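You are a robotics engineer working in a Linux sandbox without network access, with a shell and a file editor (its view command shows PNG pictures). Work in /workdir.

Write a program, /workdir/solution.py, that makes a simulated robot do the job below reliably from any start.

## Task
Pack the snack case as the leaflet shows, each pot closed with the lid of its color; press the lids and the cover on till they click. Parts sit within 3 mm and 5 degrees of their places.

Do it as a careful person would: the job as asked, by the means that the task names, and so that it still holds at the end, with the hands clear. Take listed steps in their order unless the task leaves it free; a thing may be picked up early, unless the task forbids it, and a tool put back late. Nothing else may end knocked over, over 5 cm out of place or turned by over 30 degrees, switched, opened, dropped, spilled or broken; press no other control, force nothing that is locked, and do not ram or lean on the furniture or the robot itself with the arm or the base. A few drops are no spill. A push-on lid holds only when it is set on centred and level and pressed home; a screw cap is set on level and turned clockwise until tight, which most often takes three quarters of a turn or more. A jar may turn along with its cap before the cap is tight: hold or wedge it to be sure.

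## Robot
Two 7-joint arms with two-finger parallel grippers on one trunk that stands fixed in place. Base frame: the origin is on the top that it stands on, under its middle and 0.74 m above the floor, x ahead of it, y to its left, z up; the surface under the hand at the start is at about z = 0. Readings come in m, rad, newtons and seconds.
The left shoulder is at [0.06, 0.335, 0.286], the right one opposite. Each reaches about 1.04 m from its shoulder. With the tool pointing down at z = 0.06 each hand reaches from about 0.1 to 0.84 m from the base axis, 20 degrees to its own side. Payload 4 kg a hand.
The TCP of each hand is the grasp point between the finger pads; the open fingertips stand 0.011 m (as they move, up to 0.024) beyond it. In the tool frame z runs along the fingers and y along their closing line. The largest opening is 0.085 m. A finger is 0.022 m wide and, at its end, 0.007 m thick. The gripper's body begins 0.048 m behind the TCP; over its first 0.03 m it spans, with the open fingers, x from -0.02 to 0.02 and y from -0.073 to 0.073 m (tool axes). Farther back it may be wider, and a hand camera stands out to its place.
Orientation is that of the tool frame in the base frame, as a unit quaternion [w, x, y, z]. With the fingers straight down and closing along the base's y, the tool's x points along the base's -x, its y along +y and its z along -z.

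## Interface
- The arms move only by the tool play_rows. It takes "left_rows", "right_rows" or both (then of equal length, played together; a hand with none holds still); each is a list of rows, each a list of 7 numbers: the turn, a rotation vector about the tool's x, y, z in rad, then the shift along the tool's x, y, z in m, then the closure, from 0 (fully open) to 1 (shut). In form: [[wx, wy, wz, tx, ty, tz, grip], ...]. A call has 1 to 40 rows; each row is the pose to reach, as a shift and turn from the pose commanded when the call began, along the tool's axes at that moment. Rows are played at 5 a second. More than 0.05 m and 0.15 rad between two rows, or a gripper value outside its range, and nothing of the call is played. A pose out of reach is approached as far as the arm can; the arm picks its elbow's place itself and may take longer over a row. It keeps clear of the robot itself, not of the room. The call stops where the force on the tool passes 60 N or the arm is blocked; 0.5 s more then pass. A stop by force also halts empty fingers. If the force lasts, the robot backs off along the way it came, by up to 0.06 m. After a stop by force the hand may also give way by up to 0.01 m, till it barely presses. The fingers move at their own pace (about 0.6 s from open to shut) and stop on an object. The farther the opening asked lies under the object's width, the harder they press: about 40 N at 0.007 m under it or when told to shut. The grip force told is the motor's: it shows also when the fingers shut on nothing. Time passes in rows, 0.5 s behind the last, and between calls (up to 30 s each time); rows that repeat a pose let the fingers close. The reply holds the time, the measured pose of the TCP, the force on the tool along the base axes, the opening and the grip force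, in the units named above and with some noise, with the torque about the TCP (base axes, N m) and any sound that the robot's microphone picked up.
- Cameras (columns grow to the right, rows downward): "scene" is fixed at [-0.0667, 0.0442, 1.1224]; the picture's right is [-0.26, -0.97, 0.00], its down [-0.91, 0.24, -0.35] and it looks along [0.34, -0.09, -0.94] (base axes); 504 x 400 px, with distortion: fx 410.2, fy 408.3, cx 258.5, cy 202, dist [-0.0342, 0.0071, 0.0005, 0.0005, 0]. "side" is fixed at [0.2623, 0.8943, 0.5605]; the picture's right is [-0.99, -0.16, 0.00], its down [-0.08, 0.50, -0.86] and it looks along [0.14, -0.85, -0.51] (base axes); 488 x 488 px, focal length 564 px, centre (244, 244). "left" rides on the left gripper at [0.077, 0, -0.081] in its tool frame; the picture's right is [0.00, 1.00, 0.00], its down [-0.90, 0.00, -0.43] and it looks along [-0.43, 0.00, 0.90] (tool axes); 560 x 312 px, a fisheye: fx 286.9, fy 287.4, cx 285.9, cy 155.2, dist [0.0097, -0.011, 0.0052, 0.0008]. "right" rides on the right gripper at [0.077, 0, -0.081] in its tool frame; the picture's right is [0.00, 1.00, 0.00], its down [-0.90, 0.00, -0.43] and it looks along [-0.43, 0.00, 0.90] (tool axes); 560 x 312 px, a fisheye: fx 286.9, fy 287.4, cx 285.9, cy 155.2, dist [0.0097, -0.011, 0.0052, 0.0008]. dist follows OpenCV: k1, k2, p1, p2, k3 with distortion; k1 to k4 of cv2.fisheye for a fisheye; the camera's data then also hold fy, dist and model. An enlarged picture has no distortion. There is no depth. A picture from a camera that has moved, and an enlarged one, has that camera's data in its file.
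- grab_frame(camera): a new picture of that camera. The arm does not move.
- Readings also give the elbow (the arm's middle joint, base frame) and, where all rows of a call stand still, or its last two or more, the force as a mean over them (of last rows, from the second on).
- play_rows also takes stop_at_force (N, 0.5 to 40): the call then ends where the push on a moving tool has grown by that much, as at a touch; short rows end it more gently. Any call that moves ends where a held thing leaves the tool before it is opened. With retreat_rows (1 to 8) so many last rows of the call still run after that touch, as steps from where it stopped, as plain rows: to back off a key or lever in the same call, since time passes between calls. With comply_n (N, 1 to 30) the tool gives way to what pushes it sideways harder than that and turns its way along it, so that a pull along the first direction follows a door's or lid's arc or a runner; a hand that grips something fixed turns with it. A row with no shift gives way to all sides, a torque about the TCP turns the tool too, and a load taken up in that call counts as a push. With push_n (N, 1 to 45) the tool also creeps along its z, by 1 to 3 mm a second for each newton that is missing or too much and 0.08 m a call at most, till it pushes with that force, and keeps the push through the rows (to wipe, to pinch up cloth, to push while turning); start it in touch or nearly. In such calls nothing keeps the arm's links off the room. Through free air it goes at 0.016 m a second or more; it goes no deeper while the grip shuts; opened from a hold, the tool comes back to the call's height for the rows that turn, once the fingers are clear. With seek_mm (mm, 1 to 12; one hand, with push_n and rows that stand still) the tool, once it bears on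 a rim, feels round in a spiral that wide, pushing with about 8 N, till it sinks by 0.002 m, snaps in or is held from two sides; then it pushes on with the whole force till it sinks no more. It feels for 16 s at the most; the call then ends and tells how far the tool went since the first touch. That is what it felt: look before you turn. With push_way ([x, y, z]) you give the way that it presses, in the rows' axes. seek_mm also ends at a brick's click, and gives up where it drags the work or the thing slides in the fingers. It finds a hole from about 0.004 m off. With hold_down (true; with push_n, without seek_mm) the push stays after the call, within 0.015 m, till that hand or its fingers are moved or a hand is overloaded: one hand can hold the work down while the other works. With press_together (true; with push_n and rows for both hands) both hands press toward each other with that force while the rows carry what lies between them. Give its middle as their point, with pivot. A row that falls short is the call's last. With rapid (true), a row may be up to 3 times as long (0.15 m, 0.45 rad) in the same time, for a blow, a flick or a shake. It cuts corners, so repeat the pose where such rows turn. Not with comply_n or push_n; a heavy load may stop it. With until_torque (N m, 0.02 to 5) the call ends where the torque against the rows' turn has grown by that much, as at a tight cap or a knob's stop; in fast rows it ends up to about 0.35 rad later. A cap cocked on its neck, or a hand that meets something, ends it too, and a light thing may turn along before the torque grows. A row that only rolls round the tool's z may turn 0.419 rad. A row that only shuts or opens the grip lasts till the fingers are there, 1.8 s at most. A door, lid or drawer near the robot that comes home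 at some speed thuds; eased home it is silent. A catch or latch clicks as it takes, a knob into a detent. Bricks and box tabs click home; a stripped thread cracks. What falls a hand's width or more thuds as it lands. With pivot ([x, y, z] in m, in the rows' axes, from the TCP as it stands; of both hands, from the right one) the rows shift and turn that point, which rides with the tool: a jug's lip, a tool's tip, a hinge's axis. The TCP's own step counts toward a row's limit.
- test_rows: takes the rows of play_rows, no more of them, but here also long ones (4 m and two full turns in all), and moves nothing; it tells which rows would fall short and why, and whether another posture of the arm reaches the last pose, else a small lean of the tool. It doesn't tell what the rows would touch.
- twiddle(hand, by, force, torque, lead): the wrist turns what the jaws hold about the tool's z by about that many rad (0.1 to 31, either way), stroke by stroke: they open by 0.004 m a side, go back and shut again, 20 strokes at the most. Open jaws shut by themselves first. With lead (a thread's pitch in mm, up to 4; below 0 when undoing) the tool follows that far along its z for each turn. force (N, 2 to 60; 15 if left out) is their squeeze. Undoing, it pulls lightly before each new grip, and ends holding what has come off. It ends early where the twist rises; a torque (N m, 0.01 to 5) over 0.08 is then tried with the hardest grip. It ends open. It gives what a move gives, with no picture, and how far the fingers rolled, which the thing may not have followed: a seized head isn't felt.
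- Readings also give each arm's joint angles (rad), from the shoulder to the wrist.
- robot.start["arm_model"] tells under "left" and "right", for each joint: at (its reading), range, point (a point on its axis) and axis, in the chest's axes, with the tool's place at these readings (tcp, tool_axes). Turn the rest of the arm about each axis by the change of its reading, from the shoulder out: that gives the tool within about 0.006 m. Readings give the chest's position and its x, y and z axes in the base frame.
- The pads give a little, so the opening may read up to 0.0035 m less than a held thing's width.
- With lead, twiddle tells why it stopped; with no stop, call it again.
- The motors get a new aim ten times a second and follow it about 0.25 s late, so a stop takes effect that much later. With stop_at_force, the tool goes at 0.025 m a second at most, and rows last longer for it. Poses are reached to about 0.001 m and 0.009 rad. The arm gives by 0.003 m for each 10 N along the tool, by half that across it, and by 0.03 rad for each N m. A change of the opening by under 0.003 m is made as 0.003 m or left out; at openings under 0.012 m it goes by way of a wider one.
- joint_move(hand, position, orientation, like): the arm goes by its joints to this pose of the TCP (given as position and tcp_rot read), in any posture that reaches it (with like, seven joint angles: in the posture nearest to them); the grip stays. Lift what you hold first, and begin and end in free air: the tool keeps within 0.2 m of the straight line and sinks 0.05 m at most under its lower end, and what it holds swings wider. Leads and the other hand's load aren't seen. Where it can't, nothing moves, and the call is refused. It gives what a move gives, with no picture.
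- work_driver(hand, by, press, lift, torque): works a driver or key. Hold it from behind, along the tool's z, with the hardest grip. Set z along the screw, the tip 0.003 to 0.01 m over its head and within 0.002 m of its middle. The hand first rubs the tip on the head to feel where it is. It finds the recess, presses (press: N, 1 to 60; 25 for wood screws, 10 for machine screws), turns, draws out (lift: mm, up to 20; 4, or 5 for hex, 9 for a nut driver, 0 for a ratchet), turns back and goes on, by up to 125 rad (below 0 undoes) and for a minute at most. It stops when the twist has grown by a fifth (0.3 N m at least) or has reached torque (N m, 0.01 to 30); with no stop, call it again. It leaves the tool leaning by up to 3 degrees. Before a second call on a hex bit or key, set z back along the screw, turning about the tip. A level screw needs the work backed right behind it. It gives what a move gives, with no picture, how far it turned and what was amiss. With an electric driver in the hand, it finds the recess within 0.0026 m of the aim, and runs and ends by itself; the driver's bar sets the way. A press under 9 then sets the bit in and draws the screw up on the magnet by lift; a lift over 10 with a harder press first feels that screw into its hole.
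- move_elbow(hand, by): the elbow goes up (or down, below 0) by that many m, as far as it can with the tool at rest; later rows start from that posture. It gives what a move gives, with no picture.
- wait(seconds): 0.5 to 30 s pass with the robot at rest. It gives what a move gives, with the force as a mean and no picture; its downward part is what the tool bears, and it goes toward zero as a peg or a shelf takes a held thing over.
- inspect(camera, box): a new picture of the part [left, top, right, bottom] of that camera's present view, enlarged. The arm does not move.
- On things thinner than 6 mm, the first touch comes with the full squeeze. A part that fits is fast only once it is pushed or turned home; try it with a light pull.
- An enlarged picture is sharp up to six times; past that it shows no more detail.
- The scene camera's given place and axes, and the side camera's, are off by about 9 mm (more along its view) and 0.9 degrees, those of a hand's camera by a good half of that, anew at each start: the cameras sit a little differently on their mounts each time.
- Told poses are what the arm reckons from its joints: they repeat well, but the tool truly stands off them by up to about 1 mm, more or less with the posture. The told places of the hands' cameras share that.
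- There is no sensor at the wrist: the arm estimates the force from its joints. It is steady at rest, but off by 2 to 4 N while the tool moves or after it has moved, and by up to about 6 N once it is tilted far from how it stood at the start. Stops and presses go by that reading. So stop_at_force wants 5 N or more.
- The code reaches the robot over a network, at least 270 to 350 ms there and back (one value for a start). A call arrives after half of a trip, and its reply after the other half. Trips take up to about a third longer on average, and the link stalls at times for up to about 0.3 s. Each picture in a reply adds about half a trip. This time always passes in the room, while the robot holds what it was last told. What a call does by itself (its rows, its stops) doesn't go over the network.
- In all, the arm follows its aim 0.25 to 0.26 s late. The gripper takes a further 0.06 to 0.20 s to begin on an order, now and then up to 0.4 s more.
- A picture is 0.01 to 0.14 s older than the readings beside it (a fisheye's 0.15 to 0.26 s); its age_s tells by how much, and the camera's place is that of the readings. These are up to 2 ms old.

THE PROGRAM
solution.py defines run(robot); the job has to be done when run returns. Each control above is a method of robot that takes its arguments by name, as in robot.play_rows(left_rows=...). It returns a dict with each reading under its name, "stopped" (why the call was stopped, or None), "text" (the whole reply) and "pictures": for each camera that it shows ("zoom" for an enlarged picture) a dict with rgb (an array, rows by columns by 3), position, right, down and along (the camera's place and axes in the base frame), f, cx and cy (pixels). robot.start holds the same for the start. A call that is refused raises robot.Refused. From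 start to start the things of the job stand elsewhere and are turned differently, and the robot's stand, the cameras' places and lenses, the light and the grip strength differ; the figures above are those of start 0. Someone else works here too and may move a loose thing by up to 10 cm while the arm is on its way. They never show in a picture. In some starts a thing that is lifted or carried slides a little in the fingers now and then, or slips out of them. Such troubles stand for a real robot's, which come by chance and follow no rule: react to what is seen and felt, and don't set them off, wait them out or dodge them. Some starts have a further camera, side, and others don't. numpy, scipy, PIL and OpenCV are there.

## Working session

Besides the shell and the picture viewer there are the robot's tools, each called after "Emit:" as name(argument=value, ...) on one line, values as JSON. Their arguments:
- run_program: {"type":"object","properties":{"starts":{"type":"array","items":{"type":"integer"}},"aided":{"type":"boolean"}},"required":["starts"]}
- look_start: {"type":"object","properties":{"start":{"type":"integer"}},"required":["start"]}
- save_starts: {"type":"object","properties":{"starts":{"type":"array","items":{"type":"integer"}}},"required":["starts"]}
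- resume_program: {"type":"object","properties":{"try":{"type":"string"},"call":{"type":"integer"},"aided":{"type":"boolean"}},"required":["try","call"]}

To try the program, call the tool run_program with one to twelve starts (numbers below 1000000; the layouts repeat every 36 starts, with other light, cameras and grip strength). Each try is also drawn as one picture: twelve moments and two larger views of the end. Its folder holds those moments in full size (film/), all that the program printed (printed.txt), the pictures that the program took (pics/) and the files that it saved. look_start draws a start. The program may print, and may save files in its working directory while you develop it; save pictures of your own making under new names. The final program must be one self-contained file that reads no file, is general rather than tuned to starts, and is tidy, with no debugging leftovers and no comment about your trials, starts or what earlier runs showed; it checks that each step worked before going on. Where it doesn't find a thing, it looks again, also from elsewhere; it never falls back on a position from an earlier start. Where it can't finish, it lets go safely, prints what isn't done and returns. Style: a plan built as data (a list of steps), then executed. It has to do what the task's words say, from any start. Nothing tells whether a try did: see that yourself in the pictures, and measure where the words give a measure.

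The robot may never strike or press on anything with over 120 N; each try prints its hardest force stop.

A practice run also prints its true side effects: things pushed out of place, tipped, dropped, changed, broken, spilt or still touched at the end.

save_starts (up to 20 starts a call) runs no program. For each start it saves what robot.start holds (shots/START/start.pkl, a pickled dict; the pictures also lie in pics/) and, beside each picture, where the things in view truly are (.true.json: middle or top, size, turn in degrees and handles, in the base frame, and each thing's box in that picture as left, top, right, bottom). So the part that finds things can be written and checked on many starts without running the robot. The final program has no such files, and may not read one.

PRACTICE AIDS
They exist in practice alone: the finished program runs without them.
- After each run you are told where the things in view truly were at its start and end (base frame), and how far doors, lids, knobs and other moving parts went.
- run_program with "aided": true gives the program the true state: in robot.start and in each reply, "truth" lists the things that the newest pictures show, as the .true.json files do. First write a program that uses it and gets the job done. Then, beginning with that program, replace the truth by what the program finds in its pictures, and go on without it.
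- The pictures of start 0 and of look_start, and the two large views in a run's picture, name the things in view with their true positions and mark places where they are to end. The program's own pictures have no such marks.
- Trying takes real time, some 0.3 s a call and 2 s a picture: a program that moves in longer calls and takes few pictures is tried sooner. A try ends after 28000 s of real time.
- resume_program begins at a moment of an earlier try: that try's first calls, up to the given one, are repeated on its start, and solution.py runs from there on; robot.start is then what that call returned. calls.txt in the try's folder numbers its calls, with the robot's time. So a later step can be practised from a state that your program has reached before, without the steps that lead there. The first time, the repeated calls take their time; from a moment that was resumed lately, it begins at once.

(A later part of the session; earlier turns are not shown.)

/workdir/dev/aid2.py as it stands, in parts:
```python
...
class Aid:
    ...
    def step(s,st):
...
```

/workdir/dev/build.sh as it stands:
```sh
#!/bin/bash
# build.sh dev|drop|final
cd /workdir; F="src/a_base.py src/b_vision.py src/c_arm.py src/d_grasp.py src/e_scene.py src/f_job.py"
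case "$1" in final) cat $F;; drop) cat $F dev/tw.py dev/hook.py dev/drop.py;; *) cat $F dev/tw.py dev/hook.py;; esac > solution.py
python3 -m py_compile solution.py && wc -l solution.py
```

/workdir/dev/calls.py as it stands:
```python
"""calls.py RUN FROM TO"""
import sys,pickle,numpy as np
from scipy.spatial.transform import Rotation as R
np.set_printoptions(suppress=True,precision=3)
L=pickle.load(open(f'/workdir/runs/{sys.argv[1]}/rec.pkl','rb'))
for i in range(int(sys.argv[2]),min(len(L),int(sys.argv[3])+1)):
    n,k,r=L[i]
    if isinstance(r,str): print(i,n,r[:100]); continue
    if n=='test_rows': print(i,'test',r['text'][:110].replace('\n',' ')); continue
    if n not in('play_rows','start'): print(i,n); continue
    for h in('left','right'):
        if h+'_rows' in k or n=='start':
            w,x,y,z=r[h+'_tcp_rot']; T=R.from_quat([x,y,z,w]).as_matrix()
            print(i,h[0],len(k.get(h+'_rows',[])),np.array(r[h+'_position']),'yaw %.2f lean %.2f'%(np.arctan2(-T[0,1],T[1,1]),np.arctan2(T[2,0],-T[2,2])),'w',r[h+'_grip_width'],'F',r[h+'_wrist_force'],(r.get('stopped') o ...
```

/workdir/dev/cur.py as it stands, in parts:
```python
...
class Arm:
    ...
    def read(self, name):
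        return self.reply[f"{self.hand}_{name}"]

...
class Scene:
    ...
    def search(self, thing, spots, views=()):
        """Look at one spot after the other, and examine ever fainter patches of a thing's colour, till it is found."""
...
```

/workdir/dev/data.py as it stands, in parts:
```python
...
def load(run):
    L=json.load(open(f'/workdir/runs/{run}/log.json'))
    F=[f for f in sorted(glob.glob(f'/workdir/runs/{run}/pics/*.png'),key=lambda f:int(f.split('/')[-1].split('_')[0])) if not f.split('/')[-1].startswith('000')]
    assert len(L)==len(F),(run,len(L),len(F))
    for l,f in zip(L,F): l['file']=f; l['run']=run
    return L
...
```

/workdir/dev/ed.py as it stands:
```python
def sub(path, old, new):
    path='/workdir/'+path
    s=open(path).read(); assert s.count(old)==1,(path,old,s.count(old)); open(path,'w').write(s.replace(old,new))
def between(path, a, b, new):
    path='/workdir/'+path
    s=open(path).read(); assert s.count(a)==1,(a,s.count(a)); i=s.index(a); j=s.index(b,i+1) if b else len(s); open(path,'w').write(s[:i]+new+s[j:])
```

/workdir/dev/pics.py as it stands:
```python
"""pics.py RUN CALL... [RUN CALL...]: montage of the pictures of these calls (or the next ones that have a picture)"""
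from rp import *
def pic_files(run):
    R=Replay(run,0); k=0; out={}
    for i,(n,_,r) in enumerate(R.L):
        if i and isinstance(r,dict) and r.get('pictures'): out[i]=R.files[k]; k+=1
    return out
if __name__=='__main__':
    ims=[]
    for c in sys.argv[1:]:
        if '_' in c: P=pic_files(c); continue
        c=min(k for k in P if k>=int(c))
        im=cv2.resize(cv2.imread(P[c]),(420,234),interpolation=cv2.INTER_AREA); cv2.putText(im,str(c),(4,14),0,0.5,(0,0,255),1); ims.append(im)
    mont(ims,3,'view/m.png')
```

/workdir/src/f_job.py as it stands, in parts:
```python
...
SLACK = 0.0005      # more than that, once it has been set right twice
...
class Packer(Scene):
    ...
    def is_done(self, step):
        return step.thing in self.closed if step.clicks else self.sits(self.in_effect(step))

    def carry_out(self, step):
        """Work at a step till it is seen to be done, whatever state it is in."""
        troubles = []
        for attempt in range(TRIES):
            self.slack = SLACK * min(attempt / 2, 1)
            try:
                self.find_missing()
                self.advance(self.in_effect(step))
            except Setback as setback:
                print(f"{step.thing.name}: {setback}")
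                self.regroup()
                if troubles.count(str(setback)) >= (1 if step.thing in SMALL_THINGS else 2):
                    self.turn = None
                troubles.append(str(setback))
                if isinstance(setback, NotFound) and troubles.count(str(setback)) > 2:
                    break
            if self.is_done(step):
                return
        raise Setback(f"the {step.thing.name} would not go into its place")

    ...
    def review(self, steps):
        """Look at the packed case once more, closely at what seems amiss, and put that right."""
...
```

```bash
cd /workdir && python3 dev/calls.py 056_start3 345 358; python3 - <<'E'
import pickle
L=pickle.load(open('runs/056_start3/rec.pkl','rb'))
print(L[354][2]['text'][:1300]); print(L[354][1]['left_rows'][-1],len(L[354][1]['left_rows']))
print(L[353][2].get('truth') and [o for o in L[353][2]['truth'] if 'raisin' in o['name']])
E
sed -n 138,156p runs/056_start3/out.txt | cut -c1-200; echo; awk '/== blue pot/,/== yellow pot/' runs/056_start75/out.txt | cut -c1-130; awk '/== blue lid/,/== yellow lid/' runs/056_start75/out.txt | cut -c1-130; awk '/== review/,/== cover/' runs/056_start75/out.txt | cut -c1-130; echo; awk '/== yellow pot/,/== red pot/' runs/056_start69/out.txt | cut -c1-130; awk '/== yellow lid/,/== red lid/' runs/056_start69/out.txt | cut -c1-130; awk '/== review/,/== cover/' runs/056_start69/out.txt | cut -c1-130; cd dev; python3 pics.py 056_start3 343 345 353 361 364 367
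```

```text
345 grab_frame
346 l 2 [0.481 0.206 0.041] yaw 1.76 lean -0.00 w 0.0353 F [-0.3, -0.5, 1.2] 
347 l 4 [0.481 0.206 0.11 ] yaw 1.76 lean -0.00 w 0.0353 F [-0.2, 0.9, -1.1] 
348 test every row is in reach
349 l 29 [0.316 0.039 0.11 ] yaw -1.58 lean -0.00 w 0.0353 F [0.0, 0.5, -0.4] 
350 grab_frame
351 test every row is in reach
352 r 20 [0.444 0.004 0.242] yaw 2.88 lean -0.50 w 0.0853 F [0.1, -1.3, -0.5] 
353 inspect
354 l 13 [0.316 0.04  0.052] yaw -1.58 lean -0.02 w 0.0296 F [-0.9, 1.2, 2.5] row 13 (left hand):  passed its limit 
355 l 4 [0.316 0.041 0.12 ] yaw -1.58 lean -0.03 w 0.0296 F [-2.0, -0.5, 0.5] 
356 test every row is in reach
357 test every row is in reach
358 r 20 [ 0.27 -0.57  0.25] yaw 1.57 lean -0.00 w 0.0853 F [2.4, 1.6, -0.1] 
t: 653.4
left_position: [0.3157, 0.0404, 0.0523]
left_tcp_rot: [0.009, 0.709, 0.705, -0.006]
left_wrist_force: [-0.9, 1.2, 2.5]
left_torque: [0.0, -0.2, 0.27]
left_grip_width: 0.0296
left_gripper_force: 0.1
left_joint angles: [1.052, 0.588, 0.302, 2.072, -0.37, 0.513, -2.042]
left_elbow: [0.1811, 0.1281, 0.6349]
right_position: [0.4439, 0.0031, 0.2423]
right_tcp_rot: [-0.033, 0.961, -0.126, -0.243]
right_wrist_force: [-1.0, -0.8, -0.1]
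right_torque: [0.26, -0.41, 0.02]
right_grip_width: 0.0853
right_gripper_force: 0.1
right_joint angles: [0.208, 0.897, -0.766, 0.991, 0.138, 1.672, -1.087]
right_elbow: [0.381, -0.2701, 0.5521]
left joints allow a turn about the tool's z of: [6.283, -1.745]
chest position: [0.0, 0.0, 0.2857]
chest axes: [[1.0, 0.0, 0.0], [0.0, 1.0, 0.0], [0.0, 0.0, 1.0]]
stops so far: 1, the hardest at 60 N
stopped in row 13 (left hand): the force on the tool passed its limit at 60 N (the readings are from after the stop); the commanded pose is now the measured one
[-0.003498763659015092, -0.016913782513054056, 0.003009287313420797, 0.0012784125727297382, -9.446285762965134e-05, 0.05802778244918817, 0.6470588235294118] 13
[{'name': 'raisin box', 'centre': [0.315, 0.04, 0.08], 'size': [0.05, 0.036, 0.022], 'yaw': -90.0, 'tilt': 1, 'foot_top_z': [0.069, 0.092]}]
[340] 621s == raisin box
  [342] approach left [1.77 0.  ] [-0.  0. 36.] 
  [343] measure e(1.6,-0.3,0.0,-0.2) tilt 0/0 pa53/78 pa53/78
  [345] measure e(1.4,0.3,0.0,-0.2) tilt 0/0 pa55/112 pa55/112
  [352] aim_camera True right [0.44 0.   0.24] [ 2.88 -0.5 ] 
  [353] measure_load 0.8 64.6 e(-0.1,-0.5,1.2,0.1) tilt 1/1 ca59/320 ca59/320 pa44/83 pa44/84
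   [354] stopped in row 13 (left hand): the force on the tool passed its limit at 60 N (the readings are from
raisin box: something is in its way
[354] 653s !! regroup ca59/320 ca59/320 pa44/83 pa44/84
  [360] aim_camera True left [0.32 0.04 0.14] [-1.57 -0.05] 
  [363] aim_camera True left [0.31 0.04 0.14] [ 0.79 -0.05] 
  [366] aim_camera True left [0.32 0.04 0.14] [ 2.62 -0.05] 
  [367] examine !! raisin box True [0.315 0.039 0.006] e(-0.0,-0.8,0.0,-0.5) tilt 0/0 
[367] 676s == review
  [372] aim_camera True right [ 0.33 -0.04  0.22] [3.14 0.25] 
[373] 689s == cover
  [375] approach right [-1.51 -0.  ] [-0.  0. 38.] 
  [376] measure e(-0.3,0.5,0.0,0.4) tilt 0/0 co59/52 co59/52
  [378] measure e(-0.2,-0.3,0.0,0.4) tilt 0/0 co57/58 co57/58

[138] 251s == blue pot
  [143] approach left [1.05 0.09] [-1. -2. 35.] 
  [144] measure e(-1.0,-0.2,0.0,0.0) tilt 0/0 po44/96 po44/96
  [146] measure e(-0.9,0.3,0.0,0.0) tilt 0/0 po46/102 po46/102
  [151] measure_load 0.9 67.3 e(0.4,-0.2,0.3,0.0) tilt 0/0 ca45/140 ca45/140 po38/87 po38/87
  [160] has_settled ok 0.2 0.1 e(-0.5,-0.6,-0.1,0.0) tilt 0/0 po32/87 po31/87
  [163] measure e(-0.1,-0.1,-0.0,0.0) tilt 0/0 po37/96 po37/96
  [163] check stray 0.4 0.0 e(0.5,-0.8,-0.0,0.0) tilt 0/0 po37/96 po37/96
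[163] 294s == yellow pot
[211] 386s == blue lid
  [216] approach right [-2.61 -0.  ] [-0. -0. 23.] 
  [217] measure e(-0.1,1.3,-0.5,0.0) tilt 0/0 li29/96 li29/96
  [219] measure e(-0.4,1.8,-0.5,0.0) tilt 0/0 li42/94 li42/94
  [224] measure_load 2.1 60.6 e(-0.6,0.8,1.1,0.0) tilt 0/0 ca62/173 ca62/173 po38/56 po38/56 li31/91 li35/89
  [226] measure_load 0.1 11.8 e(-0.7,0.3,0.3,0.0) tilt 0/0 li24/91 li22/89
  [228] has_settled ok 0.5 2.0 e(-0.1,0.4,0.5,0.0) tilt 0/0 li24/91 li27/89
  [231] measure e(-0.9,0.3,0.5,0.0) tilt 0/0 li32/96 li32/96
  [231] check stray 0.6 2.0 e(-0.5,-0.2,0.5,0.0) tilt 0/0 li32/96 li32/96
   [235] push 15 [0.3, 1.0, 15.8] [ 395.5 -121.3   71. ]
   [236] push 25 [-1.0, -0.2, 24.8] [ 395.7 -121.    70.7]
   [237] heard: snap | push 35 [-1.0, -2.6, 34.7] [ 395.7 -120.8   69.8]
  [240] measure e(-0.1,0.8,-0.5,0.0) tilt 0/0 li30/96 li31/96
  [240] check e(-0.1,1.1,-0.5,0.0) tilt 0/0 li30/96 li31/96
  [240] press  li30/96 li31/96
[240] 432s == yellow lid
[391] 692s == review
  [396] aim_camera True right [ 0.33 -0.04  0.22] [3.14 0.25] 
[397] 703s == cover

[199] 400s == yellow pot
  [201] approach right [-2.62  0.  ] [-0. -0. 34.] 
  [202] measure e(-1.3,0.8,0.0,0.0) tilt 0/0 po27/96 po27/96
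  [204] measure e(-1.2,0.8,0.0,0.0) tilt 0/0 po42/104 po42/104
  [211] aim_camera True left [0.37 0.07 0.31] [-2.36 -0.35] 
  [212] measure_load 3.7 68.1 !!e(-2.9,2.5,-4.9,0.0) tilt 1/0 ca60/395 ca58/397 po33/11 po59/10
  [221] has_settled ok 0.6 0.8 !!e(-3.4,2.9,-2.2,0.0) tilt 0/1 po22/92 po21/90
  [224] measure e(-0.7,0.6,0.0,0.0) tilt 0/0 po39/96 po39/96
  [224] check stray 1.0 0.0 e(-0.4,0.5,0.0,0.0) tilt 0/0 po39/96 po39/96
[224] 447s == red pot
[279] 538s == yellow lid
  [284] approach right [ 3.14 -0.  ] [-0.  0. 23.] 
  [285] measure e(-0.8,0.2,-0.5,0.0) tilt 0/0 li27/96 li28/96
  [287] measure e(-0.5,0.5,-0.5,0.0) tilt 0/0 li29/91 li29/91
  [292] measure_load 0.1 59.7 e(0.3,0.2,0.2,0.0) tilt 0/0 ca49/278 ca49/278 po35/61 po36/61 li26/87 li28/85
  [297] measure_load 0.4 12.0 e(-0.4,0.2,0.5,0.0) tilt 0/0 li26/89 li26/86
   [298] stopped in row 5 (right hand): touch; the commanded pose now l
  [299] has_settled !! no 4.2 2.0 !!e(-3.4,3.5,-3.5,0.0) tilt 0/0 li10/86 li17/86
  [304] aim_camera True left [0.37 0.07 0.31] [-2.36 -0.35] 
  [305] measure_load 1.0 62.9 e(-0.4,0.9,-0.6,0.0) tilt 1/0 ca61/408 ca60/409 li36/42 li32/42
  [310] measure_load 0.0 11.3 e(-0.9,0.2,-1.2,0.0) tilt 0/1 li26/88 li27/87
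  [312] has_settled ok 0.9 2.0 e(-0.0,-0.2,0.5,0.0) tilt 0/1 li28/89 li29/87
  [315] measure e(-0.9,0.4,0.5,0.0) tilt 0/0 li26/96 li26/96
  [315] check stray 0.4 2.0 e(-0.5,0.1,0.5,0.0) tilt 0/0 li26/96 li26/96
   [319] push 15 [3.0, 0.7, 13.3] [271.  -34.2  70.6]
   [320] heard: snap | push 25 [2.7, -0.6, 25.1] [270.6 -33.5  69.6]
  [323] measure e(-1.2,0.5,-0.5,0.0) tilt 0/0 li23/96 li23/96
  [323] check e(-0.8,0.4,-0.5,0.0) tilt 0/0 li23/96 li23/96
  [323] press  li23/96 li23/96
[323] 607s == red lid
[451] 816s == review
  [453] aim_camera True right [ 0.29 -0.03  0.22] [2.88 0.25] 
[454] 821s == cover
```

View /workdir/dev/view/m.png

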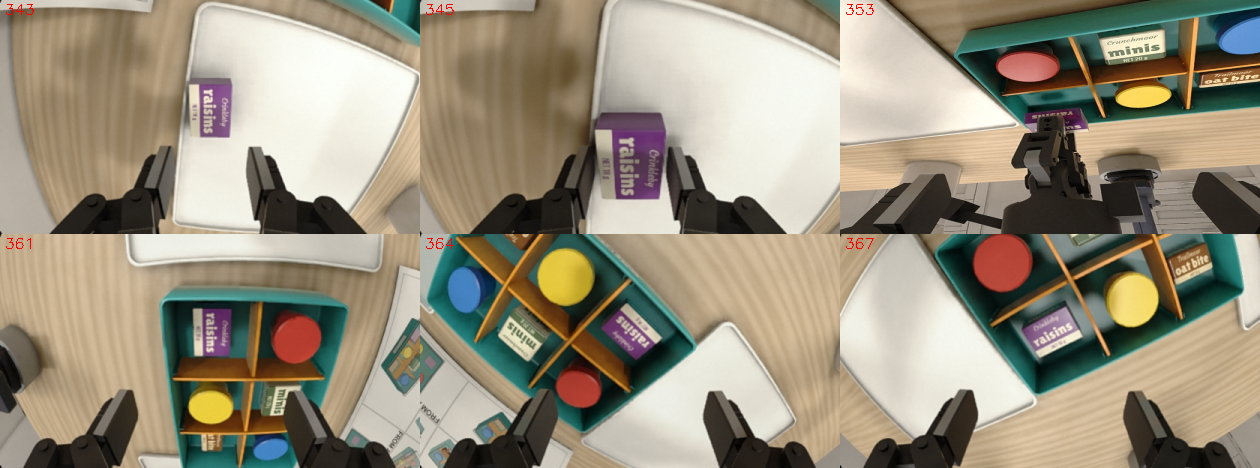

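```bash
cd /workdir && python3 - <<'E'
import glob,re
for f in sorted(glob.glob('runs/0[2-5]*/out.txt')):
    s=open(f).read()
    m=re.search(r'== review(.*?)== cover',s,re.S)
    if m and '== ' in m.group(1):
        t=m.group(1)
        print(f.split('/')[1],re.findall(r'== (.*)',t),re.findall(r'check (stray \S+)',t),re.findall(r'\n([a-z].*: .*)',t)[:3])
E
grep -l "passed its limit" runs/0[3-5]*/out.txt; ls runs/0[3-5]*/out.txt | wc -l
```

```text
021_start7 ['red pot'] ['stray 0.7'] []
025_start14 ['red pot'] ['stray 0.6'] []
025_start5 ['blue pot', 'yellow pot', 'red pot'] ['stray 0.8', 'stray 0.5', 'stray 1.5'] []
027_start17 ['yellow pot', 'red pot'] ['stray 0.0', 'stray 0.6'] []
027_start2 ['yellow pot'] ['stray 0.1'] []
027_start3 ['red pot'] ['stray 0.2'] []
027_start34 ['blue pot'] ['stray 0.3'] []
028_start1 ['blue pot'] ['stray 0.9'] []
028_start12 ['blue pot', 'red pot'] ['stray 1.1', 'stray 0.8'] []
028_start13 ['blue pot', 'yellow pot', 'red pot'] ['stray 0.2', 'stray 0.9', 'stray 0.8'] []
028_start14 ['blue pot'] ['stray 0.2'] []
028_start32 ['blue pot'] ['stray 1.2'] []
028_start4 ['red pot'] ['stray 0.4'] []
028_start5 ['yellow pot', 'red pot'] ['stray 0.3', 'stray 0.2'] []
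028_start7 ['blue pot', 'red pot'] ['stray 0.5', 'stray 0.7'] []
028_start9 ['yellow pot'] ['stray 0.2'] []
029_start51 ['red pot'] ['stray 0.2'] []
029_start55 ['blue pot', 'yellow pot'] ['stray 0.5', 'stray 0.6'] []
029_start56 ['blue pot', 'yellow pot'] ['stray 0.5', 'stray 0.3'] []
029_start57 ['red pot'] ['stray 0.5'] []
029_start58 ['blue pot', 'red pot'] ['stray 0.5', 'stray 0.5'] []
029_start60 ['blue pot'] ['stray 0.3'] []
029_start62 ['red pot'] ['stray 0.4'] []
029_start63 ['blue pot'] ['stray 0.5'] []
032_start54 ['red pot'] ['stray 0.8'] []
032_start72 ['blue pot'] ['stray 1.1'] []
056_start74 ['red pot'] ['stray 0.6'] []
runs/032_start69/out.txt
runs/056_start3/out.txt
78
```

```bash
cd /workdir/dev && cat > e.py <<'E'
from ed import *
sub('src/f_job.py','''            self.slack = SLACK
            if not self.is_done(step):''','''            self.slack = 0.0 if step.thing.kind == "pot" else SLACK
            if not self.is_done(step):''')
E
python3 e.py; cd ..; dev/build.sh final; cp solution.py dev/final_057.py; diff solution.py dev/final_053.py; awk 'length>120' solution.py; grep -n "open(\|pickle\|truth\|print(" solution.py; python3 -m pyflakes solution.py 2>/dev/null | head
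```

```text
2218 solution.py
1272,1276d1271
< def overlap_of(thing, grip):
<     """How far the fingertips reach down the sides of an upright thing."""
<     return tip_reach(width_in(thing, grip)) - apply(grip, [UP * thing.size[2]])[0, 2]
< 
< 
1846,1847d1840
<         if thing.kind == "lid" and is_upright(planned) and overlap_of(thing, grip) < 0.004:
<             grip = shifted(grip, -UP * 0.0018)      # the fingers may as well rest on the rim that is in their way
2179c2172
<             self.slack = 0.0 if step.thing.kind == "pot" else SLACK
---
>             self.slack = SLACK
663:def read_print(pack, views, sighting):
696:            found.append(read_print(thing, near, sighting) if thing.kind == "pack" else sighting)
1768:                print(f"{step.thing.name}: {setback}")
2215:        print(f"Stopped: {trouble}.")
2218:        print(f"Not done: the {step.thing.name} is not in its place.")
```

Emit:
run_program(starts=[158,159,160,161,162,163,164,165,166,167,168,169])

```text
start 158: the program ran to its end; ended at 793 s after 439 calls; force stops 0; side effects: none; picture: runs/057_start158/film.png
truly, at the start (base frame, m): snack case middle [0.325, -0.028, 0.028], turned -90.0 degrees; long divider middle [0.248, -0.337, 0.03], turned -86.0 degrees; short divider middle [0.208, -0.34, 0.03], turned -86.0 degrees; short divider middle [0.168, -0.343, 0.03], turned -86.0 degrees; red dip pot middle [0.295, 0.255, 0.023], turned -90.0 degrees; yellow dip pot middle [0.236, 0.165, 0.023], turned -153.0 degrees; blue dip pot middle [0.212, 0.258, 0.023], turned 73.0 degrees; raisin box middle [0.407, 0.17, 0.016], turned -89.0 degrees; mini cracker pack middle [0.366, 0.271, 0.02], turned 5.0 degrees; oat bite pack middle [0.184, 0.346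, 0.015], turned 106.0 degrees; red dip pot lid middle [0.461, 0.365, 0.006], turned -15.0 degrees; yellow dip pot lid middle [0.121, 0.061, 0.006], turned -100.0 degrees; blue dip pot lid middle [0.357, 0.46, 0.006], turned -74.0 degrees; snack case cover middle [0.357, -0.33, 0.02], turned -86.0 degrees; leaflet middle [0.587, -0.055, 0.133], turned -92.0 degrees; white tray middle [0.295, 0.255, 0.006], turned -90.0 degrees
truly, at the end (base frame, m): snack case middle [0.325, -0.028, 0.028], turned -90.0 degrees; long divider middle [0.325, -0.028, 0.027], turned -90.0 degrees; short divider middle [0.324, 0.013, 0.027], turned 0.0 degrees; short divider middle [0.325, -0.067, 0.027], turned 0.0 degrees; red dip pot middle [0.365, 0.053, 0.024], turned -44.0 degrees; yellow dip pot middle [0.284, -0.028, 0.024], turned 118.0 degrees; blue dip pot middle [0.367, -0.109, 0.024], turned -1.0 degrees; raisin box middle [0.284, 0.053, 0.017], turned -90.0 degrees; mini cracker pack middle [0.366, -0.026, 0.021], turned -90.0 degrees; oat bite pack middle [0.285, -0.108, 0.016], turned -90.0 degrees; red dip pot lid middle [0.365, 0.053, 0.041], turned 30.0 degrees; yellow dip pot lid middle [0.284, -0.028, 0.041], turned -144.0 degrees; blue dip pot lid middle [0.367, -0.109, 0.041], turned -44.0 degrees; snack case cover middle [0.325, -0.028, 0.063], turned -90.0 degrees; white tray middle [0.293, -0.334, 0.012], turned -86.0 degrees

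start 159: the program ran to its end; ended at 761 s after 406 calls; force stops 0; side effects: none; picture: runs/057_start159/film.png
truly, at the start (base frame, m): snack case middle [0.327, -0.117, 0.028], turned -88.0 degrees; long divider middle [0.299, -0.409, 0.03], turned -91.0 degrees; short divider middle [0.259, -0.408, 0.03], turned -91.0 degrees; short divider middle [0.219, -0.407, 0.03], turned -91.0 degrees; red dip pot middle [0.345, 0.205, 0.023], turned -90.0 degrees; yellow dip pot middle [0.254, 0.253, 0.023], turned -96.0 degrees; blue dip pot middle [0.602, 0.238, 0.018], turned 47.0 degrees; raisin box middle [0.433, 0.12, 0.016], turned -85.0 degrees; mini cracker pack middle [0.279, 0.188, 0.02], turned -93.0 degrees; oat bite pack middle [0.466, -0.036, 0.01], turned 122.0 degrees; red dip pot lid middle [0.031, 0.204, 0.006], turned 125.0 degrees; yellow dip pot lid middle [0.372, 0.276, 0.011], turned -97.0 degrees; blue dip pot lid middle [0.129, -0.004, 0.006], turned -82.0 degrees; snack case cover middle [0.408, -0.411, 0.02], turned -91.0 degrees; leaflet middle [0.638, -0.1, 0.133], turned -90.0 degrees; white tray middle [0.345, 0.205, 0.006], turned -90.0 degrees
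truly, at the end (base frame, m): snack case middle [0.327, -0.117, 0.028], turned -88.0 degrees; long divider middle [0.327, -0.117, 0.027], turned 92.0 degrees; short divider middle [0.326, -0.077, 0.027], turned 3.0 degrees; short divider middle [0.329, -0.157, 0.027], turned -178.0 degrees; red dip pot middle [0.363, -0.035, 0.024], turned -58.0 degrees; yellow dip pot middle [0.287, -0.118, 0.024], turned 102.0 degrees; blue dip pot middle [0.37, -0.197, 0.024], turned 4.0 degrees; raisin box middle [0.283, -0.039, 0.017], turned -88.0 degrees; mini cracker pack middle [0.368, -0.115, 0.021], turned -88.0 degrees; oat bite pack middle [0.29, -0.2, 0.016], turned -87.0 degrees; red dip pot lid middle [0.363, -0.035, 0.041], turned -142.0 degrees; yellow dip pot lid middle [0.287, -0.118, 0.041], turned 85.0 degrees; blue dip pot lid middle [0.37, -0.197, 0.041], turned -80.0 degrees; snack case cover middle [0.327, -0.117, 0.063], turned -88.0 degrees; white tray middle [0.345, -0.41, 0.012], turned -91.0 degrees

start 160: the program ran to its end; ended at 736 s after 410 calls; force stops 0; side effects: none; picture: runs/057_start160/film.png
truly, at the start (base frame, m): snack case middle [0.377, -0.082, 0.028], turned -94.0 degrees; long divider middle [0.301, -0.38, 0.03], turned -89.0 degrees; short divider middle [0.261, -0.38, 0.03], turned -89.0 degrees; short divider middle [0.221, -0.38, 0.03], turned -89.0 degrees; red dip pot middle [0.345, 0.205, 0.023], turned -90.0 degrees; yellow dip pot middle [0.129, 0.124, 0.018], turned 112.0 degrees; blue dip pot middle [0.312, 0.432, 0.018], turned 145.0 degrees; raisin box middle [0.579, 0.197, 0.011], turned 134.0 degrees; mini cracker pack middle [0.433, 0.205, 0.02], turned -91.0 degrees; oat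 bite pack middle [0.276, 0.286, 0.015], turned 139.0 degrees; red dip pot lid middle [0.085, 0.208, 0.006], turned -69.0 degrees; yellow dip pot lid middle [0.218, -0.051, 0.006], turned -124.0 degrees; blue dip pot lid middle [0.373, 0.125, 0.011], turned 138.0 degrees; snack case cover middle [0.41, -0.378, 0.02], turned -89.0 degrees; leaflet middle [0.63, -0.113, 0.133], turned -93.0 degrees; white tray middle [0.345, 0.205, 0.006], turned -90.0 degrees
truly, at the end (base frame, m): snack case middle [0.377, -0.082, 0.028], turned -94.0 degrees; long divider middle [0.377, -0.082, 0.027], turned -94.0 degrees; short divider middle [0.381, -0.043, 0.027], turned -4.0 degrees; short divider middle [0.375, -0.122, 0.027], turned -4.0 degrees; red dip pot middle [0.422, -0.006, 0.024], turned -49.0 degrees; yellow dip pot middle [0.337, -0.08, 0.024], turned 63.0 degrees; blue dip pot middle [0.412, -0.166, 0.024], turned -174.0 degrees; raisin box middle [0.343, 0.0, 0.017], turned -95.0 degrees; mini cracker pack middle [0.417, -0.086, 0.021], turned -94.0 degrees; oat bite pack middle [0.331, -0.16, 0.016], turned -94.0 degrees; red dip pot lid middle [0.422, -0.006, 0.041], turned 2.0 degrees; yellow dip pot lid middle [0.337, -0.08, 0.041], turned 172.0 degrees; blue dip pot lid middle [0.412, -0.166, 0.041], turned -47.0 degrees; snack case cover middle [0.377, -0.082, 0.063], turned -94.0 degrees; white tray middle [0.346, -0.379, 0.012], turned -89.0 degrees

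start 161: the program ran to its end; ended at 882 s after 478 calls; force stops 0; side effects: none; picture: runs/057_start161/film.png
truly, at the start (base frame, m): snack case middle [0.317, -0.042, 0.028], turned -101.0 degrees; long divider middle [0.261, -0.347, 0.03], turned -90.0 degrees; short divider middle [0.221, -0.347, 0.03], turned -90.0 degrees; short divider middle [0.181, -0.347, 0.03], turned -90.0 degrees; red dip pot middle [0.295, 0.255, 0.023], turned -90.0 degrees; yellow dip pot middle [0.21, 0.236, 0.023], turned -108.0 degrees; blue dip pot middle [0.106, 0.243, 0.018], turned -37.0 degrees; raisin box middle [0.211, 0.358, 0.016], turned -67.0 degrees; mini cracker pack middle [0.513, 0.396, 0.015], turned -87.0 degrees; oat bite pack middle [0.407, 0.315, 0.015], turned 70.0 degrees; red dip pot lid middle [0.232, 0.444, 0.006], turned 111.0 degrees; yellow dip pot lid middle [0.094, 0.015, 0.006], turned 131.0 degrees; blue dip pot lid middle [0.073, 0.15, 0.006], turned -18.0 degrees; snack case cover middle [0.37, -0.347, 0.02], turned -90.0 degrees; leaflet middle [0.58, -0.022, 0.133], turned -89.0 degrees; white tray middle [0.295, 0.255, 0.006], turned -90.0 degrees
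truly, at the end (base frame, m): snack case middle [0.317, -0.042, 0.028], turned -100.0 degrees; long divider middle [0.318, -0.041, 0.027], turned -100.0 degrees; short divider middle [0.311, -0.081, 0.027], turned 170.0 degrees; short divider middle [0.324, -0.002, 0.027], turned 170.0 degrees; red dip pot middle [0.371, 0.03, 0.024], turned -175.0 degrees; yellow dip pot middle [0.278, -0.035, 0.024], turned -132.0 degrees; blue dip pot middle [0.343, -0.127, 0.024], turned -152.0 degrees; raisin box middle [0.291, 0.045, 0.017], turned -99.0 degrees; mini cracker pack middle [0.357, -0.048, 0.021], turned -100.0 degrees; oat bite pack middle [0.264, -0.114, 0.016], turned -100.0 degrees; red dip pot lid middle [0.371, 0.03, 0.041], turned -79.0 degrees; yellow dip pot lid middle [0.278, -0.035, 0.041], turned -29.0 degrees; blue dip pot lid middle [0.343, -0.127, 0.041], turned 61.0 degrees; snack case cover middle [0.317, -0.042, 0.063], turned -100.0 degrees; white tray middle [0.307, -0.347, 0.012], turned -90.0 degrees
raisin box: it has shifted

start 162: the program ran to its end; ended at 829 s after 436 calls; force stops 0; side effects: none; picture: runs/057_start162/film.png
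truly, at the start (base frame, m): snack case middle [0.382, -0.182, 0.028], turned -88.0 degrees; long divider middle [0.3, -0.476, 0.03], turned -90.0 degrees; short divider middle [0.26, -0.476, 0.03], turned -90.0 degrees; short divider middle [0.22, -0.476, 0.03], turned -90.0 degrees; red dip pot middle [0.345, 0.105, 0.023], turned -90.0 degrees; yellow dip pot middle [0.216, -0.171, 0.018], turned 88.0 degrees; blue dip pot middle [0.094, 0.045, 0.018], turned 76.0 degrees; raisin box middle [0.25, 0.128, 0.016], turned 90.0 degrees; mini cracker pack middle [0.357, 0.017, 0.02], turned -162.0 degrees; oat bite pack middle [0.521, 0.056, 0.01], turned 29.0 degrees; red dip pot lid middle [0.235, 0.015, 0.011], turned -56.0 degrees; yellow dip pot lid middle [0.098, 0.169, 0.006], turned -114.0 degrees; blue dip pot lid middle [0.424, 0.118, 0.011], turned -25.0 degrees; snack case cover middle [0.409, -0.476, 0.02], turned -90.0 degrees; leaflet middle [0.639, -0.202, 0.133], turned -93.0 degrees; white tray middle [0.345, -0.476, 0.012], turned -90.0 degrees
truly, at the end (base frame, m): snack case middle [0.382, -0.182, 0.028], turned -88.0 degrees; long divider middle [0.382, -0.182, 0.027], turned -88.0 degrees; short divider middle [0.381, -0.143, 0.027], turned 2.0 degrees; short divider middle [0.383, -0.223, 0.027], turned 2.0 degrees; red dip pot middle [0.419, -0.101, 0.024], turned -58.0 degrees; yellow dip pot middle [0.341, -0.186, 0.024], turned 60.0 degrees; blue dip pot middle [0.425, -0.26, 0.024], turned 168.0 degrees; raisin box middle [0.339, -0.103, 0.017], turned -88.0 degrees; mini cracker pack middle [0.423, -0.181, 0.021], turned -88.0 degrees; oat bite pack middle [0.344, -0.264, 0.016], turned -88.0 degrees; red dip pot lid middle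 [0.419, -0.101, 0.041], turned -114.0 degrees; yellow dip pot lid middle [0.341, -0.186, 0.041], turned -157.0 degrees; blue dip pot lid middle [0.425, -0.26, 0.041], turned 23.0 degrees; snack case cover middle [0.382, -0.182, 0.063], turned -88.0 degrees; white tray middle [0.345, -0.476, 0.012], turned -90.0 degrees

start 163: the program ran to its end; ended at 859 s after 467 calls; force stops 0; side effects: none; picture: runs/057_start163/film.png
truly, at the start (base frame, m): snack case middle [0.296, -0.154, 0.028], turned -91.0 degrees; long divider middle [0.245, -0.45, 0.03], turned -87.0 degrees; short divider middle [0.205, -0.452, 0.03], turned -87.0 degrees; short divider middle [0.165, -0.454, 0.03], turned -87.0 degrees; red dip pot middle [0.295, 0.155, 0.023], turned -90.0 degrees; yellow dip pot middle [0.128, -0.05, 0.018], turned -130.0 degrees; blue dip pot middle [0.54, 0.137, 0.018], turned 110.0 degrees; raisin box middle [0.118, -0.227, 0.011], turned 52.0 degrees; mini cracker pack middle [0.343, 0.244, 0.02], turned -117.0 degrees; oat bite pack middle [0.018, 0.178, 0.01], turned 138.0 degrees; red dip pot lid middle [0.19, 0.066, 0.011], turned 90.0 degrees; yellow dip pot lid middle [0.379, 0.07, 0.011], turned 1.0 degrees; blue dip pot lid middle [0.434, -0.009, 0.006], turned 36.0 degrees; snack case cover middle [0.354, -0.444, 0.02], turned -87.0 degrees; leaflet middle [0.589, -0.156, 0.133], turned -92.0 degrees; white tray middle [0.295, 0.155, 0.006], turned -90.0 degrees
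truly, at the end (base frame, m): snack case middle [0.296, -0.154, 0.028], turned -91.0 degrees; long divider middle [0.296, -0.154, 0.027], turned -92.0 degrees; short divider middle [0.297, -0.114, 0.027], turned -2.0 degrees; short divider middle [0.295, -0.194, 0.027], turned -1.0 degrees; red dip pot middle [0.339, -0.074, 0.024], turned -122.0 degrees; yellow dip pot middle [0.256, -0.153, 0.024], turned 4.0 degrees; blue dip pot middle [0.333, -0.235, 0.024], turned -162.0 degrees; raisin box middle [0.259, -0.073, 0.017], turned -92.0 degrees; mini cracker pack middle [0.337, -0.156, 0.021], turned -91.0 degrees; oat bite pack middle [0.254, -0.234, 0.016], turned -91.0 degrees; red dip pot lid middle [0.339, -0.074, 0.041], turned 43.0 degrees; yellow dip pot lid middle [0.256, -0.153, 0.041], turned 105.0 degrees; blue dip pot lid middle [0.333, -0.235, 0.041], turned -179.0 degrees; snack case cover middle [0.296, -0.154, 0.063], turned -92.0 degrees; white tray middle [0.29, -0.447, 0.012], turned -87.0 degrees

start 164: the program ran to its end; ended at 740 s after 408 calls; force stops 0; side effects: none; picture: runs/057_start164/film.png
truly, at the start (base frame, m): snack case middle [0.368, -0.04, 0.028], turned -88.0 degrees; long divider middle [0.297, -0.331, 0.03], turned -90.0 degrees; short divider middle [0.257, -0.33, 0.03], turned -90.0 degrees; short divider middle [0.217, -0.33, 0.03], turned -90.0 degrees; red dip pot middle [0.345, 0.255, 0.023], turned -90.0 degrees; yellow dip pot middle [0.221, 0.029, 0.018], turned -95.0 degrees; blue dip pot middle [0.153, 0.067, 0.018], turned -126.0 degrees; raisin box middle [0.417, 0.457, 0.011], turned -49.0 degrees; mini cracker pack middle [0.517, 0.303, 0.015], turned 92.0 degrees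; oat bite pack middle [0.371, 0.164, 0.015], turned -47.0 degrees; red dip pot lid middle [0.177, 0.262, 0.006], turned 97.0 degrees; yellow dip pot lid middle [0.268, 0.305, 0.011], turned -97.0 degrees; blue dip pot lid middle [0.34, 0.362, 0.011], turned -171.0 degrees; snack case cover middle [0.406, -0.331, 0.02], turned -90.0 degrees; leaflet middle [0.616, -0.001, 0.133], turned -90.0 degrees; white tray middle [0.345, 0.255, 0.006], turned -90.0 degrees
truly, at the end (base frame, m): snack case middle [0.368, -0.04, 0.028], turned -88.0 degrees; long divider middle [0.369, -0.04, 0.027], turned -88.0 degrees; short divider middle [0.367, -0.001, 0.027], turned -177.0 degrees; short divider middle [0.37, -0.081, 0.027], turned -178.0 degrees; red dip pot middle [0.406, 0.043, 0.024], turned -148.0 degrees; yellow dip pot middle [0.328, -0.042, 0.024], turned -123.0 degrees; blue dip pot middle [0.412, -0.119, 0.024], turned 56.0 degrees; raisin box middle [0.325, 0.038, 0.017], turned -87.0 degrees; mini cracker pack middle [0.41, -0.039, 0.021], turned -88.0 degrees; oat bite pack middle [0.331, -0.122, 0.016], turned -88.0 degrees; red dip pot lid middle [0.406, 0.043, 0.041], turned 55.0 degrees; yellow dip pot lid middle [0.328, -0.042, 0.041], turned -65.0 degrees; blue dip pot lid middle [0.412, -0.119, 0.041], turned -18.0 degrees; snack case cover middle [0.368, -0.04, 0.063], turned -88.0 degrees; white tray middle [0.343, -0.331, 0.012], turned -90.0 degrees

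start 165: the program ran to its end; ended at 890 s after 480 calls; force stops 0; side effects: none; picture: runs/057_start165/film.png
truly, at the start (base frame, m): snack case middle [0.355, -0.09, 0.028], turned -90.0 degrees; long divider middle [0.296, -0.392, 0.03], turned -90.0 degrees; short divider middle [0.256, -0.391, 0.03], turned -90.0 degrees; short divider middle [0.216, -0.391, 0.03], turned -90.0 degrees; red dip pot middle [0.331, 0.208, 0.023], turned -78.0 degrees; yellow dip pot middle [0.421, 0.14, 0.023], turned 45.0 degrees; blue dip pot middle [0.17, -0.13, 0.018], turned 123.0 degrees; raisin box middle [0.129, 0.095, 0.011], turned -28.0 degrees; mini cracker pack middle [0.521, 0.267, 0.015], turned -67.0 degrees; oat bite pack middle [0.342, 0.135, 0.015], turned 121.0 degrees; red dip pot lid middle [0.278, 0.106, 0.011], turned 164.0 degrees; yellow dip pot lid middle [0.324, 0.282, 0.011], turned 75.0 degrees; blue dip pot lid middle [0.329, 0.415, 0.006], turned 139.0 degrees; snack case cover middle [0.405, -0.393, 0.02], turned -90.0 degrees; white tray middle [0.331, 0.208, 0.006], turned -78.0 degrees; leaflet middle [0.64, -0.073, 0.133], turned -90.0 degrees
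truly, at the end (base frame, m): snack case middle [0.355, -0.09, 0.028], turned -90.0 degrees; long divider middle [0.355, -0.09, 0.027], turned -90.0 degrees; short divider middle [0.355, -0.05, 0.027], turned 0.0 degrees; short divider middle [0.355, -0.13, 0.027], turned 0.0 degrees; red dip pot middle [0.395, -0.01, 0.024], turned -93.0 degrees; yellow dip pot middle [0.315, -0.09, 0.024], turned 2.0 degrees; blue dip pot middle [0.395, -0.172, 0.024], turned 137.0 degrees; raisin box middle [0.314, -0.009, 0.017], turned -90.0 degrees; mini cracker pack middle [0.396, -0.091, 0.021], turned -90.0 degrees; oat bite pack middle [0.314, -0.171, 0.016], turned -90.0 degrees; red dip pot lid middle [0.395, -0.01, 0.041], turned -137.0 degrees; yellow dip pot lid middle [0.315, -0.09, 0.041], turned -75.0 degrees; blue dip pot lid middle [0.395, -0.172, 0.041], turned -146.0 degrees; snack case cover middle [0.355, -0.09, 0.063], turned -90.0 degrees; white tray middle [0.341, -0.392, 0.012], turned -90.0 degrees

start 166: the program ran to its end; ended at 822 s after 459 calls; force stops 0; side effects: none; picture: runs/057_start166/film.png
truly, at the start (base frame, m): snack case middle [0.337, -0.045, 0.028], turned -91.0 degrees; long divider middle [0.297, -0.333, 0.03], turned -90.0 degrees; short divider middle [0.257, -0.333, 0.03], turned -90.0 degrees; short divider middle [0.217, -0.333, 0.03], turned -90.0 degrees; red dip pot middle [0.345, 0.255, 0.023], turned -90.0 degrees; yellow dip pot middle [0.443, 0.171, 0.023], turned 115.0 degrees; blue dip pot middle [0.329, 0.327, 0.023], turned -126.0 degrees; raisin box middle [0.492, -0.121, 0.011], turned 178.0 degrees; mini cracker pack middle [0.372, 0.484, 0.015], turned 168.0 degrees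; oat bite pack middle [0.45, 0.254, 0.015], turned 19.0 degrees; red dip pot lid middle [0.587, 0.302, 0.006], turned 104.0 degrees; yellow dip pot lid middle [0.112, 0.073, 0.006], turned -111.0 degrees; blue dip pot lid middle [0.266, 0.228, 0.011], turned -109.0 degrees; snack case cover middle [0.406, -0.333, 0.02], turned -90.0 degrees; white tray middle [0.345, 0.255, 0.006], turned -90.0 degrees; leaflet middle [0.646, -0.051, 0.133], turned -89.0 degrees
truly, at the end (base frame, m): snack case middle [0.337, -0.045, 0.028], turned -92.0 degrees; long divider middle [0.337, -0.045, 0.027], turned -92.0 degrees; short divider middle [0.336, -0.085, 0.027], turned 178.0 degrees; short divider middle [0.338, -0.005, 0.027], turned -2.0 degrees; red dip pot middle [0.379, 0.035, 0.024], turned -152.0 degrees; yellow dip pot middle [0.296, -0.044, 0.024], turned 84.0 degrees; blue dip pot middle [0.376, -0.126, 0.024], turned 125.0 degrees; raisin box middle [0.299, 0.036, 0.017], turned -92.0 degrees; mini cracker pack middle [0.377, -0.045, 0.021], turned -91.0 degrees; oat bite pack middle [0.295, -0.124, 0.016], turned -92.0 degrees; red dip pot lid middle [0.379, 0.035, 0.041], turned 28.0 degrees; yellow dip pot lid middle [0.296, -0.044, 0.041], turned -68.0 degrees; blue dip pot lid middle [0.376, -0.126, 0.041], turned 69.0 degrees; snack case cover middle [0.337, -0.045, 0.063], turned -92.0 degrees; white tray middle [0.342, -0.333, 0.012], turned -90.0 degrees
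long divider: it has slipped out

start 167: the program ran to its end; ended at 1166 s after 609 calls; force stops 0; side effects: none; picture: runs/057_start167/film.png
truly, at the start (base frame, m): snack case middle [0.357, -0.044, 0.028], turned -89.0 degrees; long divider middle [0.301, -0.329, 0.03], turned -91.0 degrees; short divider middle [0.261, -0.328, 0.03], turned -91.0 degrees; short divider middle [0.221, -0.327, 0.03], turned -91.0 degrees; red dip pot middle [0.345, 0.255, 0.023], turned -90.0 degrees; yellow dip pot middle [0.375, 0.165, 0.023], turned -138.0 degrees; blue dip pot middle [0.345, 0.34, 0.023], turned -90.0 degrees; raisin box middle [0.153, 0.053, 0.011], turned 13.0 degrees; mini cracker pack middle [0.492, 0.054, 0.015], turned 68.0 degrees; oat bite pack middle [0.244, 0.181, 0.015], turned -155.0 degrees; red dip pot lid middle [0.568, 0.399, 0.006], turned 28.0 degrees; yellow dip pot lid middle [0.148, 0.178, 0.006], turned -25.0 degrees; blue dip pot lid middle [0.39, 0.462, 0.006], turned 88.0 degrees; snack case cover middle [0.41, -0.33, 0.02], turned -91.0 degrees; leaflet middle [0.641, -0.071, 0.133], turned -90.0 degrees; white tray middle [0.345, 0.255, 0.006], turned -90.0 degrees
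truly, at the end (base frame, m): snack case middle [0.358, -0.044, 0.028], turned -90.0 degrees; long divider middle [0.358, -0.044, 0.027], turned -90.0 degrees; short divider middle [0.358, -0.004, 0.027], turned -180.0 degrees; short divider middle [0.359, -0.084, 0.027], turned 0.0 degrees; red dip pot middle [0.398, 0.037, 0.024], turned -59.0 degrees; yellow dip pot middle [0.317, -0.044, 0.024], turned 121.0 degrees; blue dip pot middle [0.398, -0.125, 0.024], turned 153.0 degrees; raisin box middle [0.317, 0.036, 0.017], turned -90.0 degrees; mini cracker pack middle [0.399, -0.044, 0.021], turned -90.0 degrees; oat bite pack middle [0.318, -0.125, 0.016], turned -90.0 degrees; red dip pot lid middle [0.398, 0.037, 0.041], turned -57.0 degrees; yellow dip pot lid middle [0.317, -0.044, 0.041], turned 21.0 degrees; blue dip pot lid middle [0.398, -0.125, 0.041], turned 133.0 degrees; snack case cover middle [0.358, -0.044, 0.063], turned -90.0 degrees; white tray middle [0.346, -0.329, 0.012], turned -91.0 degrees
long divider: it has slipped out
blue pot: the blue pot is not where it was
oat bite pack: it has slipped out

start 168: the program ran to its end; ended at 801 s after 423 calls; force stops 0; side effects: none; picture: runs/057_start168/film.png
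truly, at the start (base frame, m): snack case middle [0.321, -0.048, 0.028], turned -89.0 degrees; long divider middle [0.251, -0.353, 0.03], turned -85.0 degrees; short divider middle [0.211, -0.356, 0.03], turned -85.0 degrees; short divider middle [0.171, -0.36, 0.03], turned -85.0 degrees; red dip pot middle [0.295, 0.255, 0.023], turned -90.0 degrees; yellow dip pot middle [0.141, -0.052, 0.018], turned 126.0 degrees; blue dip pot middle [0.454, 0.05, 0.018], turned -95.0 degrees; raisin box middle [0.365, 0.264, 0.016], turned -57.0 degrees; mini cracker pack middle [0.339, 0.442, 0.015], turned -86.0 degrees; oat bite pack middle [0.224, 0.345, 0.015], turned -91.0 degrees; red dip pot lid middle [0.577, 0.244, 0.006], turned 41.0 degrees; yellow dip pot lid middle [0.167, 0.037, 0.006], turned -66.0 degrees; blue dip pot lid middle [0.0, 0.152, 0.006], turned 87.0 degrees; snack case cover middle [0.359, -0.342, 0.02], turned -85.0 degrees; leaflet middle [0.595, -0.048, 0.133], turned -89.0 degrees; white tray middle [0.295, 0.255, 0.006], turned -90.0 degrees
truly, at the end (base frame, m): snack case middle [0.321, -0.048, 0.028], turned -90.0 degrees; long divider middle [0.321, -0.048, 0.027], turned -90.0 degrees; short divider middle [0.321, -0.008, 0.027], turned 1.0 degrees; short divider middle [0.321, -0.087, 0.027], turned 0.0 degrees; red dip pot middle [0.361, 0.034, 0.024], turned -59.0 degrees; yellow dip pot middle [0.28, -0.047, 0.024], turned 81.0 degrees; blue dip pot middle [0.361, -0.128, 0.024], turned 55.0 degrees; raisin box middle [0.28, 0.032, 0.017], turned -90.0 degrees; mini cracker pack middle [0.362, -0.048, 0.021], turned -90.0 degrees; oat bite pack middle [0.282, -0.129, 0.016], turned -89.0 degrees; red dip pot lid middle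 [0.361, 0.034, 0.041], turned -139.0 degrees; yellow dip pot lid middle [0.28, -0.047, 0.041], turned -96.0 degrees; blue dip pot lid middle [0.361, -0.128, 0.041], turned 42.0 degrees; snack case cover middle [0.321, -0.048, 0.063], turned -90.0 degrees; white tray middle [0.295, -0.348, 0.012], turned -85.0 degrees

start 169: the program ran to its end; ended at 845 s after 444 calls; force stops 0; side effects: none; picture: runs/057_start169/film.png
truly, at the start (base frame, m): snack case middle [0.366, -0.104, 0.028], turned -85.0 degrees; long divider middle [0.298, -0.403, 0.03], turned -86.0 degrees; short divider middle [0.258, -0.406, 0.03], turned -86.0 degrees; short divider middle [0.218, -0.408, 0.03], turned -86.0 degrees; red dip pot middle [0.345, 0.205, 0.023], turned -90.0 degrees; yellow dip pot middle [0.127, 0.148, 0.018], turned 123.0 degrees; blue dip pot middle [0.44, 0.195, 0.023], turned 34.0 degrees; raisin box middle [0.2, -0.15, 0.011], turned 120.0 degrees; mini cracker pack middle [0.058, 0.22, 0.015], turned -94.0 degrees; oat bite pack middle [0.319, 0.293, 0.015], turned -155.0 degrees; red dip pot lid middle [0.32, 0.426, 0.006], turned -160.0 degrees; yellow dip pot lid middle [0.194, -0.01, 0.006], turned 154.0 degrees; blue dip pot lid middle [0.597, 0.251, 0.006], turned -23.0 degrees; snack case cover middle [0.407, -0.396, 0.02], turned -86.0 degrees; white tray middle [0.345, 0.205, 0.006], turned -90.0 degrees; leaflet middle [0.641, -0.086, 0.133], turned -91.0 degrees
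truly, at the end (base frame, m): snack case middle [0.367, -0.104, 0.028], turned -85.0 degrees; long divider middle [0.367, -0.104, 0.027], turned -85.0 degrees; short divider middle [0.364, -0.064, 0.027], turned 5.0 degrees; short divider middle [0.371, -0.144, 0.027], turned -175.0 degrees; red dip pot middle [0.4, -0.02, 0.024], turned -115.0 degrees; yellow dip pot middle [0.327, -0.108, 0.024], turned 97.0 degrees; blue dip pot middle [0.413, -0.181, 0.024], turned 9.0 degrees; raisin box middle [0.319, -0.027, 0.017], turned -85.0 degrees; mini cracker pack middle [0.408, -0.101, 0.021], turned -85.0 degrees; oat bite pack middle [0.333, -0.189, 0.016], turned -85.0 degrees; red dip pot lid middle [0.4, -0.02, 0.041], turned -81.0 degrees; yellow dip pot lid middle [0.327, -0.108, 0.041], turned 114.0 degrees; blue dip pot lid middle [0.413, -0.181, 0.041], turned 27.0 degrees; snack case cover middle [0.367, -0.104, 0.063], turned -85.0 degrees; white tray middle [0.343, -0.4, 0.012], turned -86.0 degrees
```

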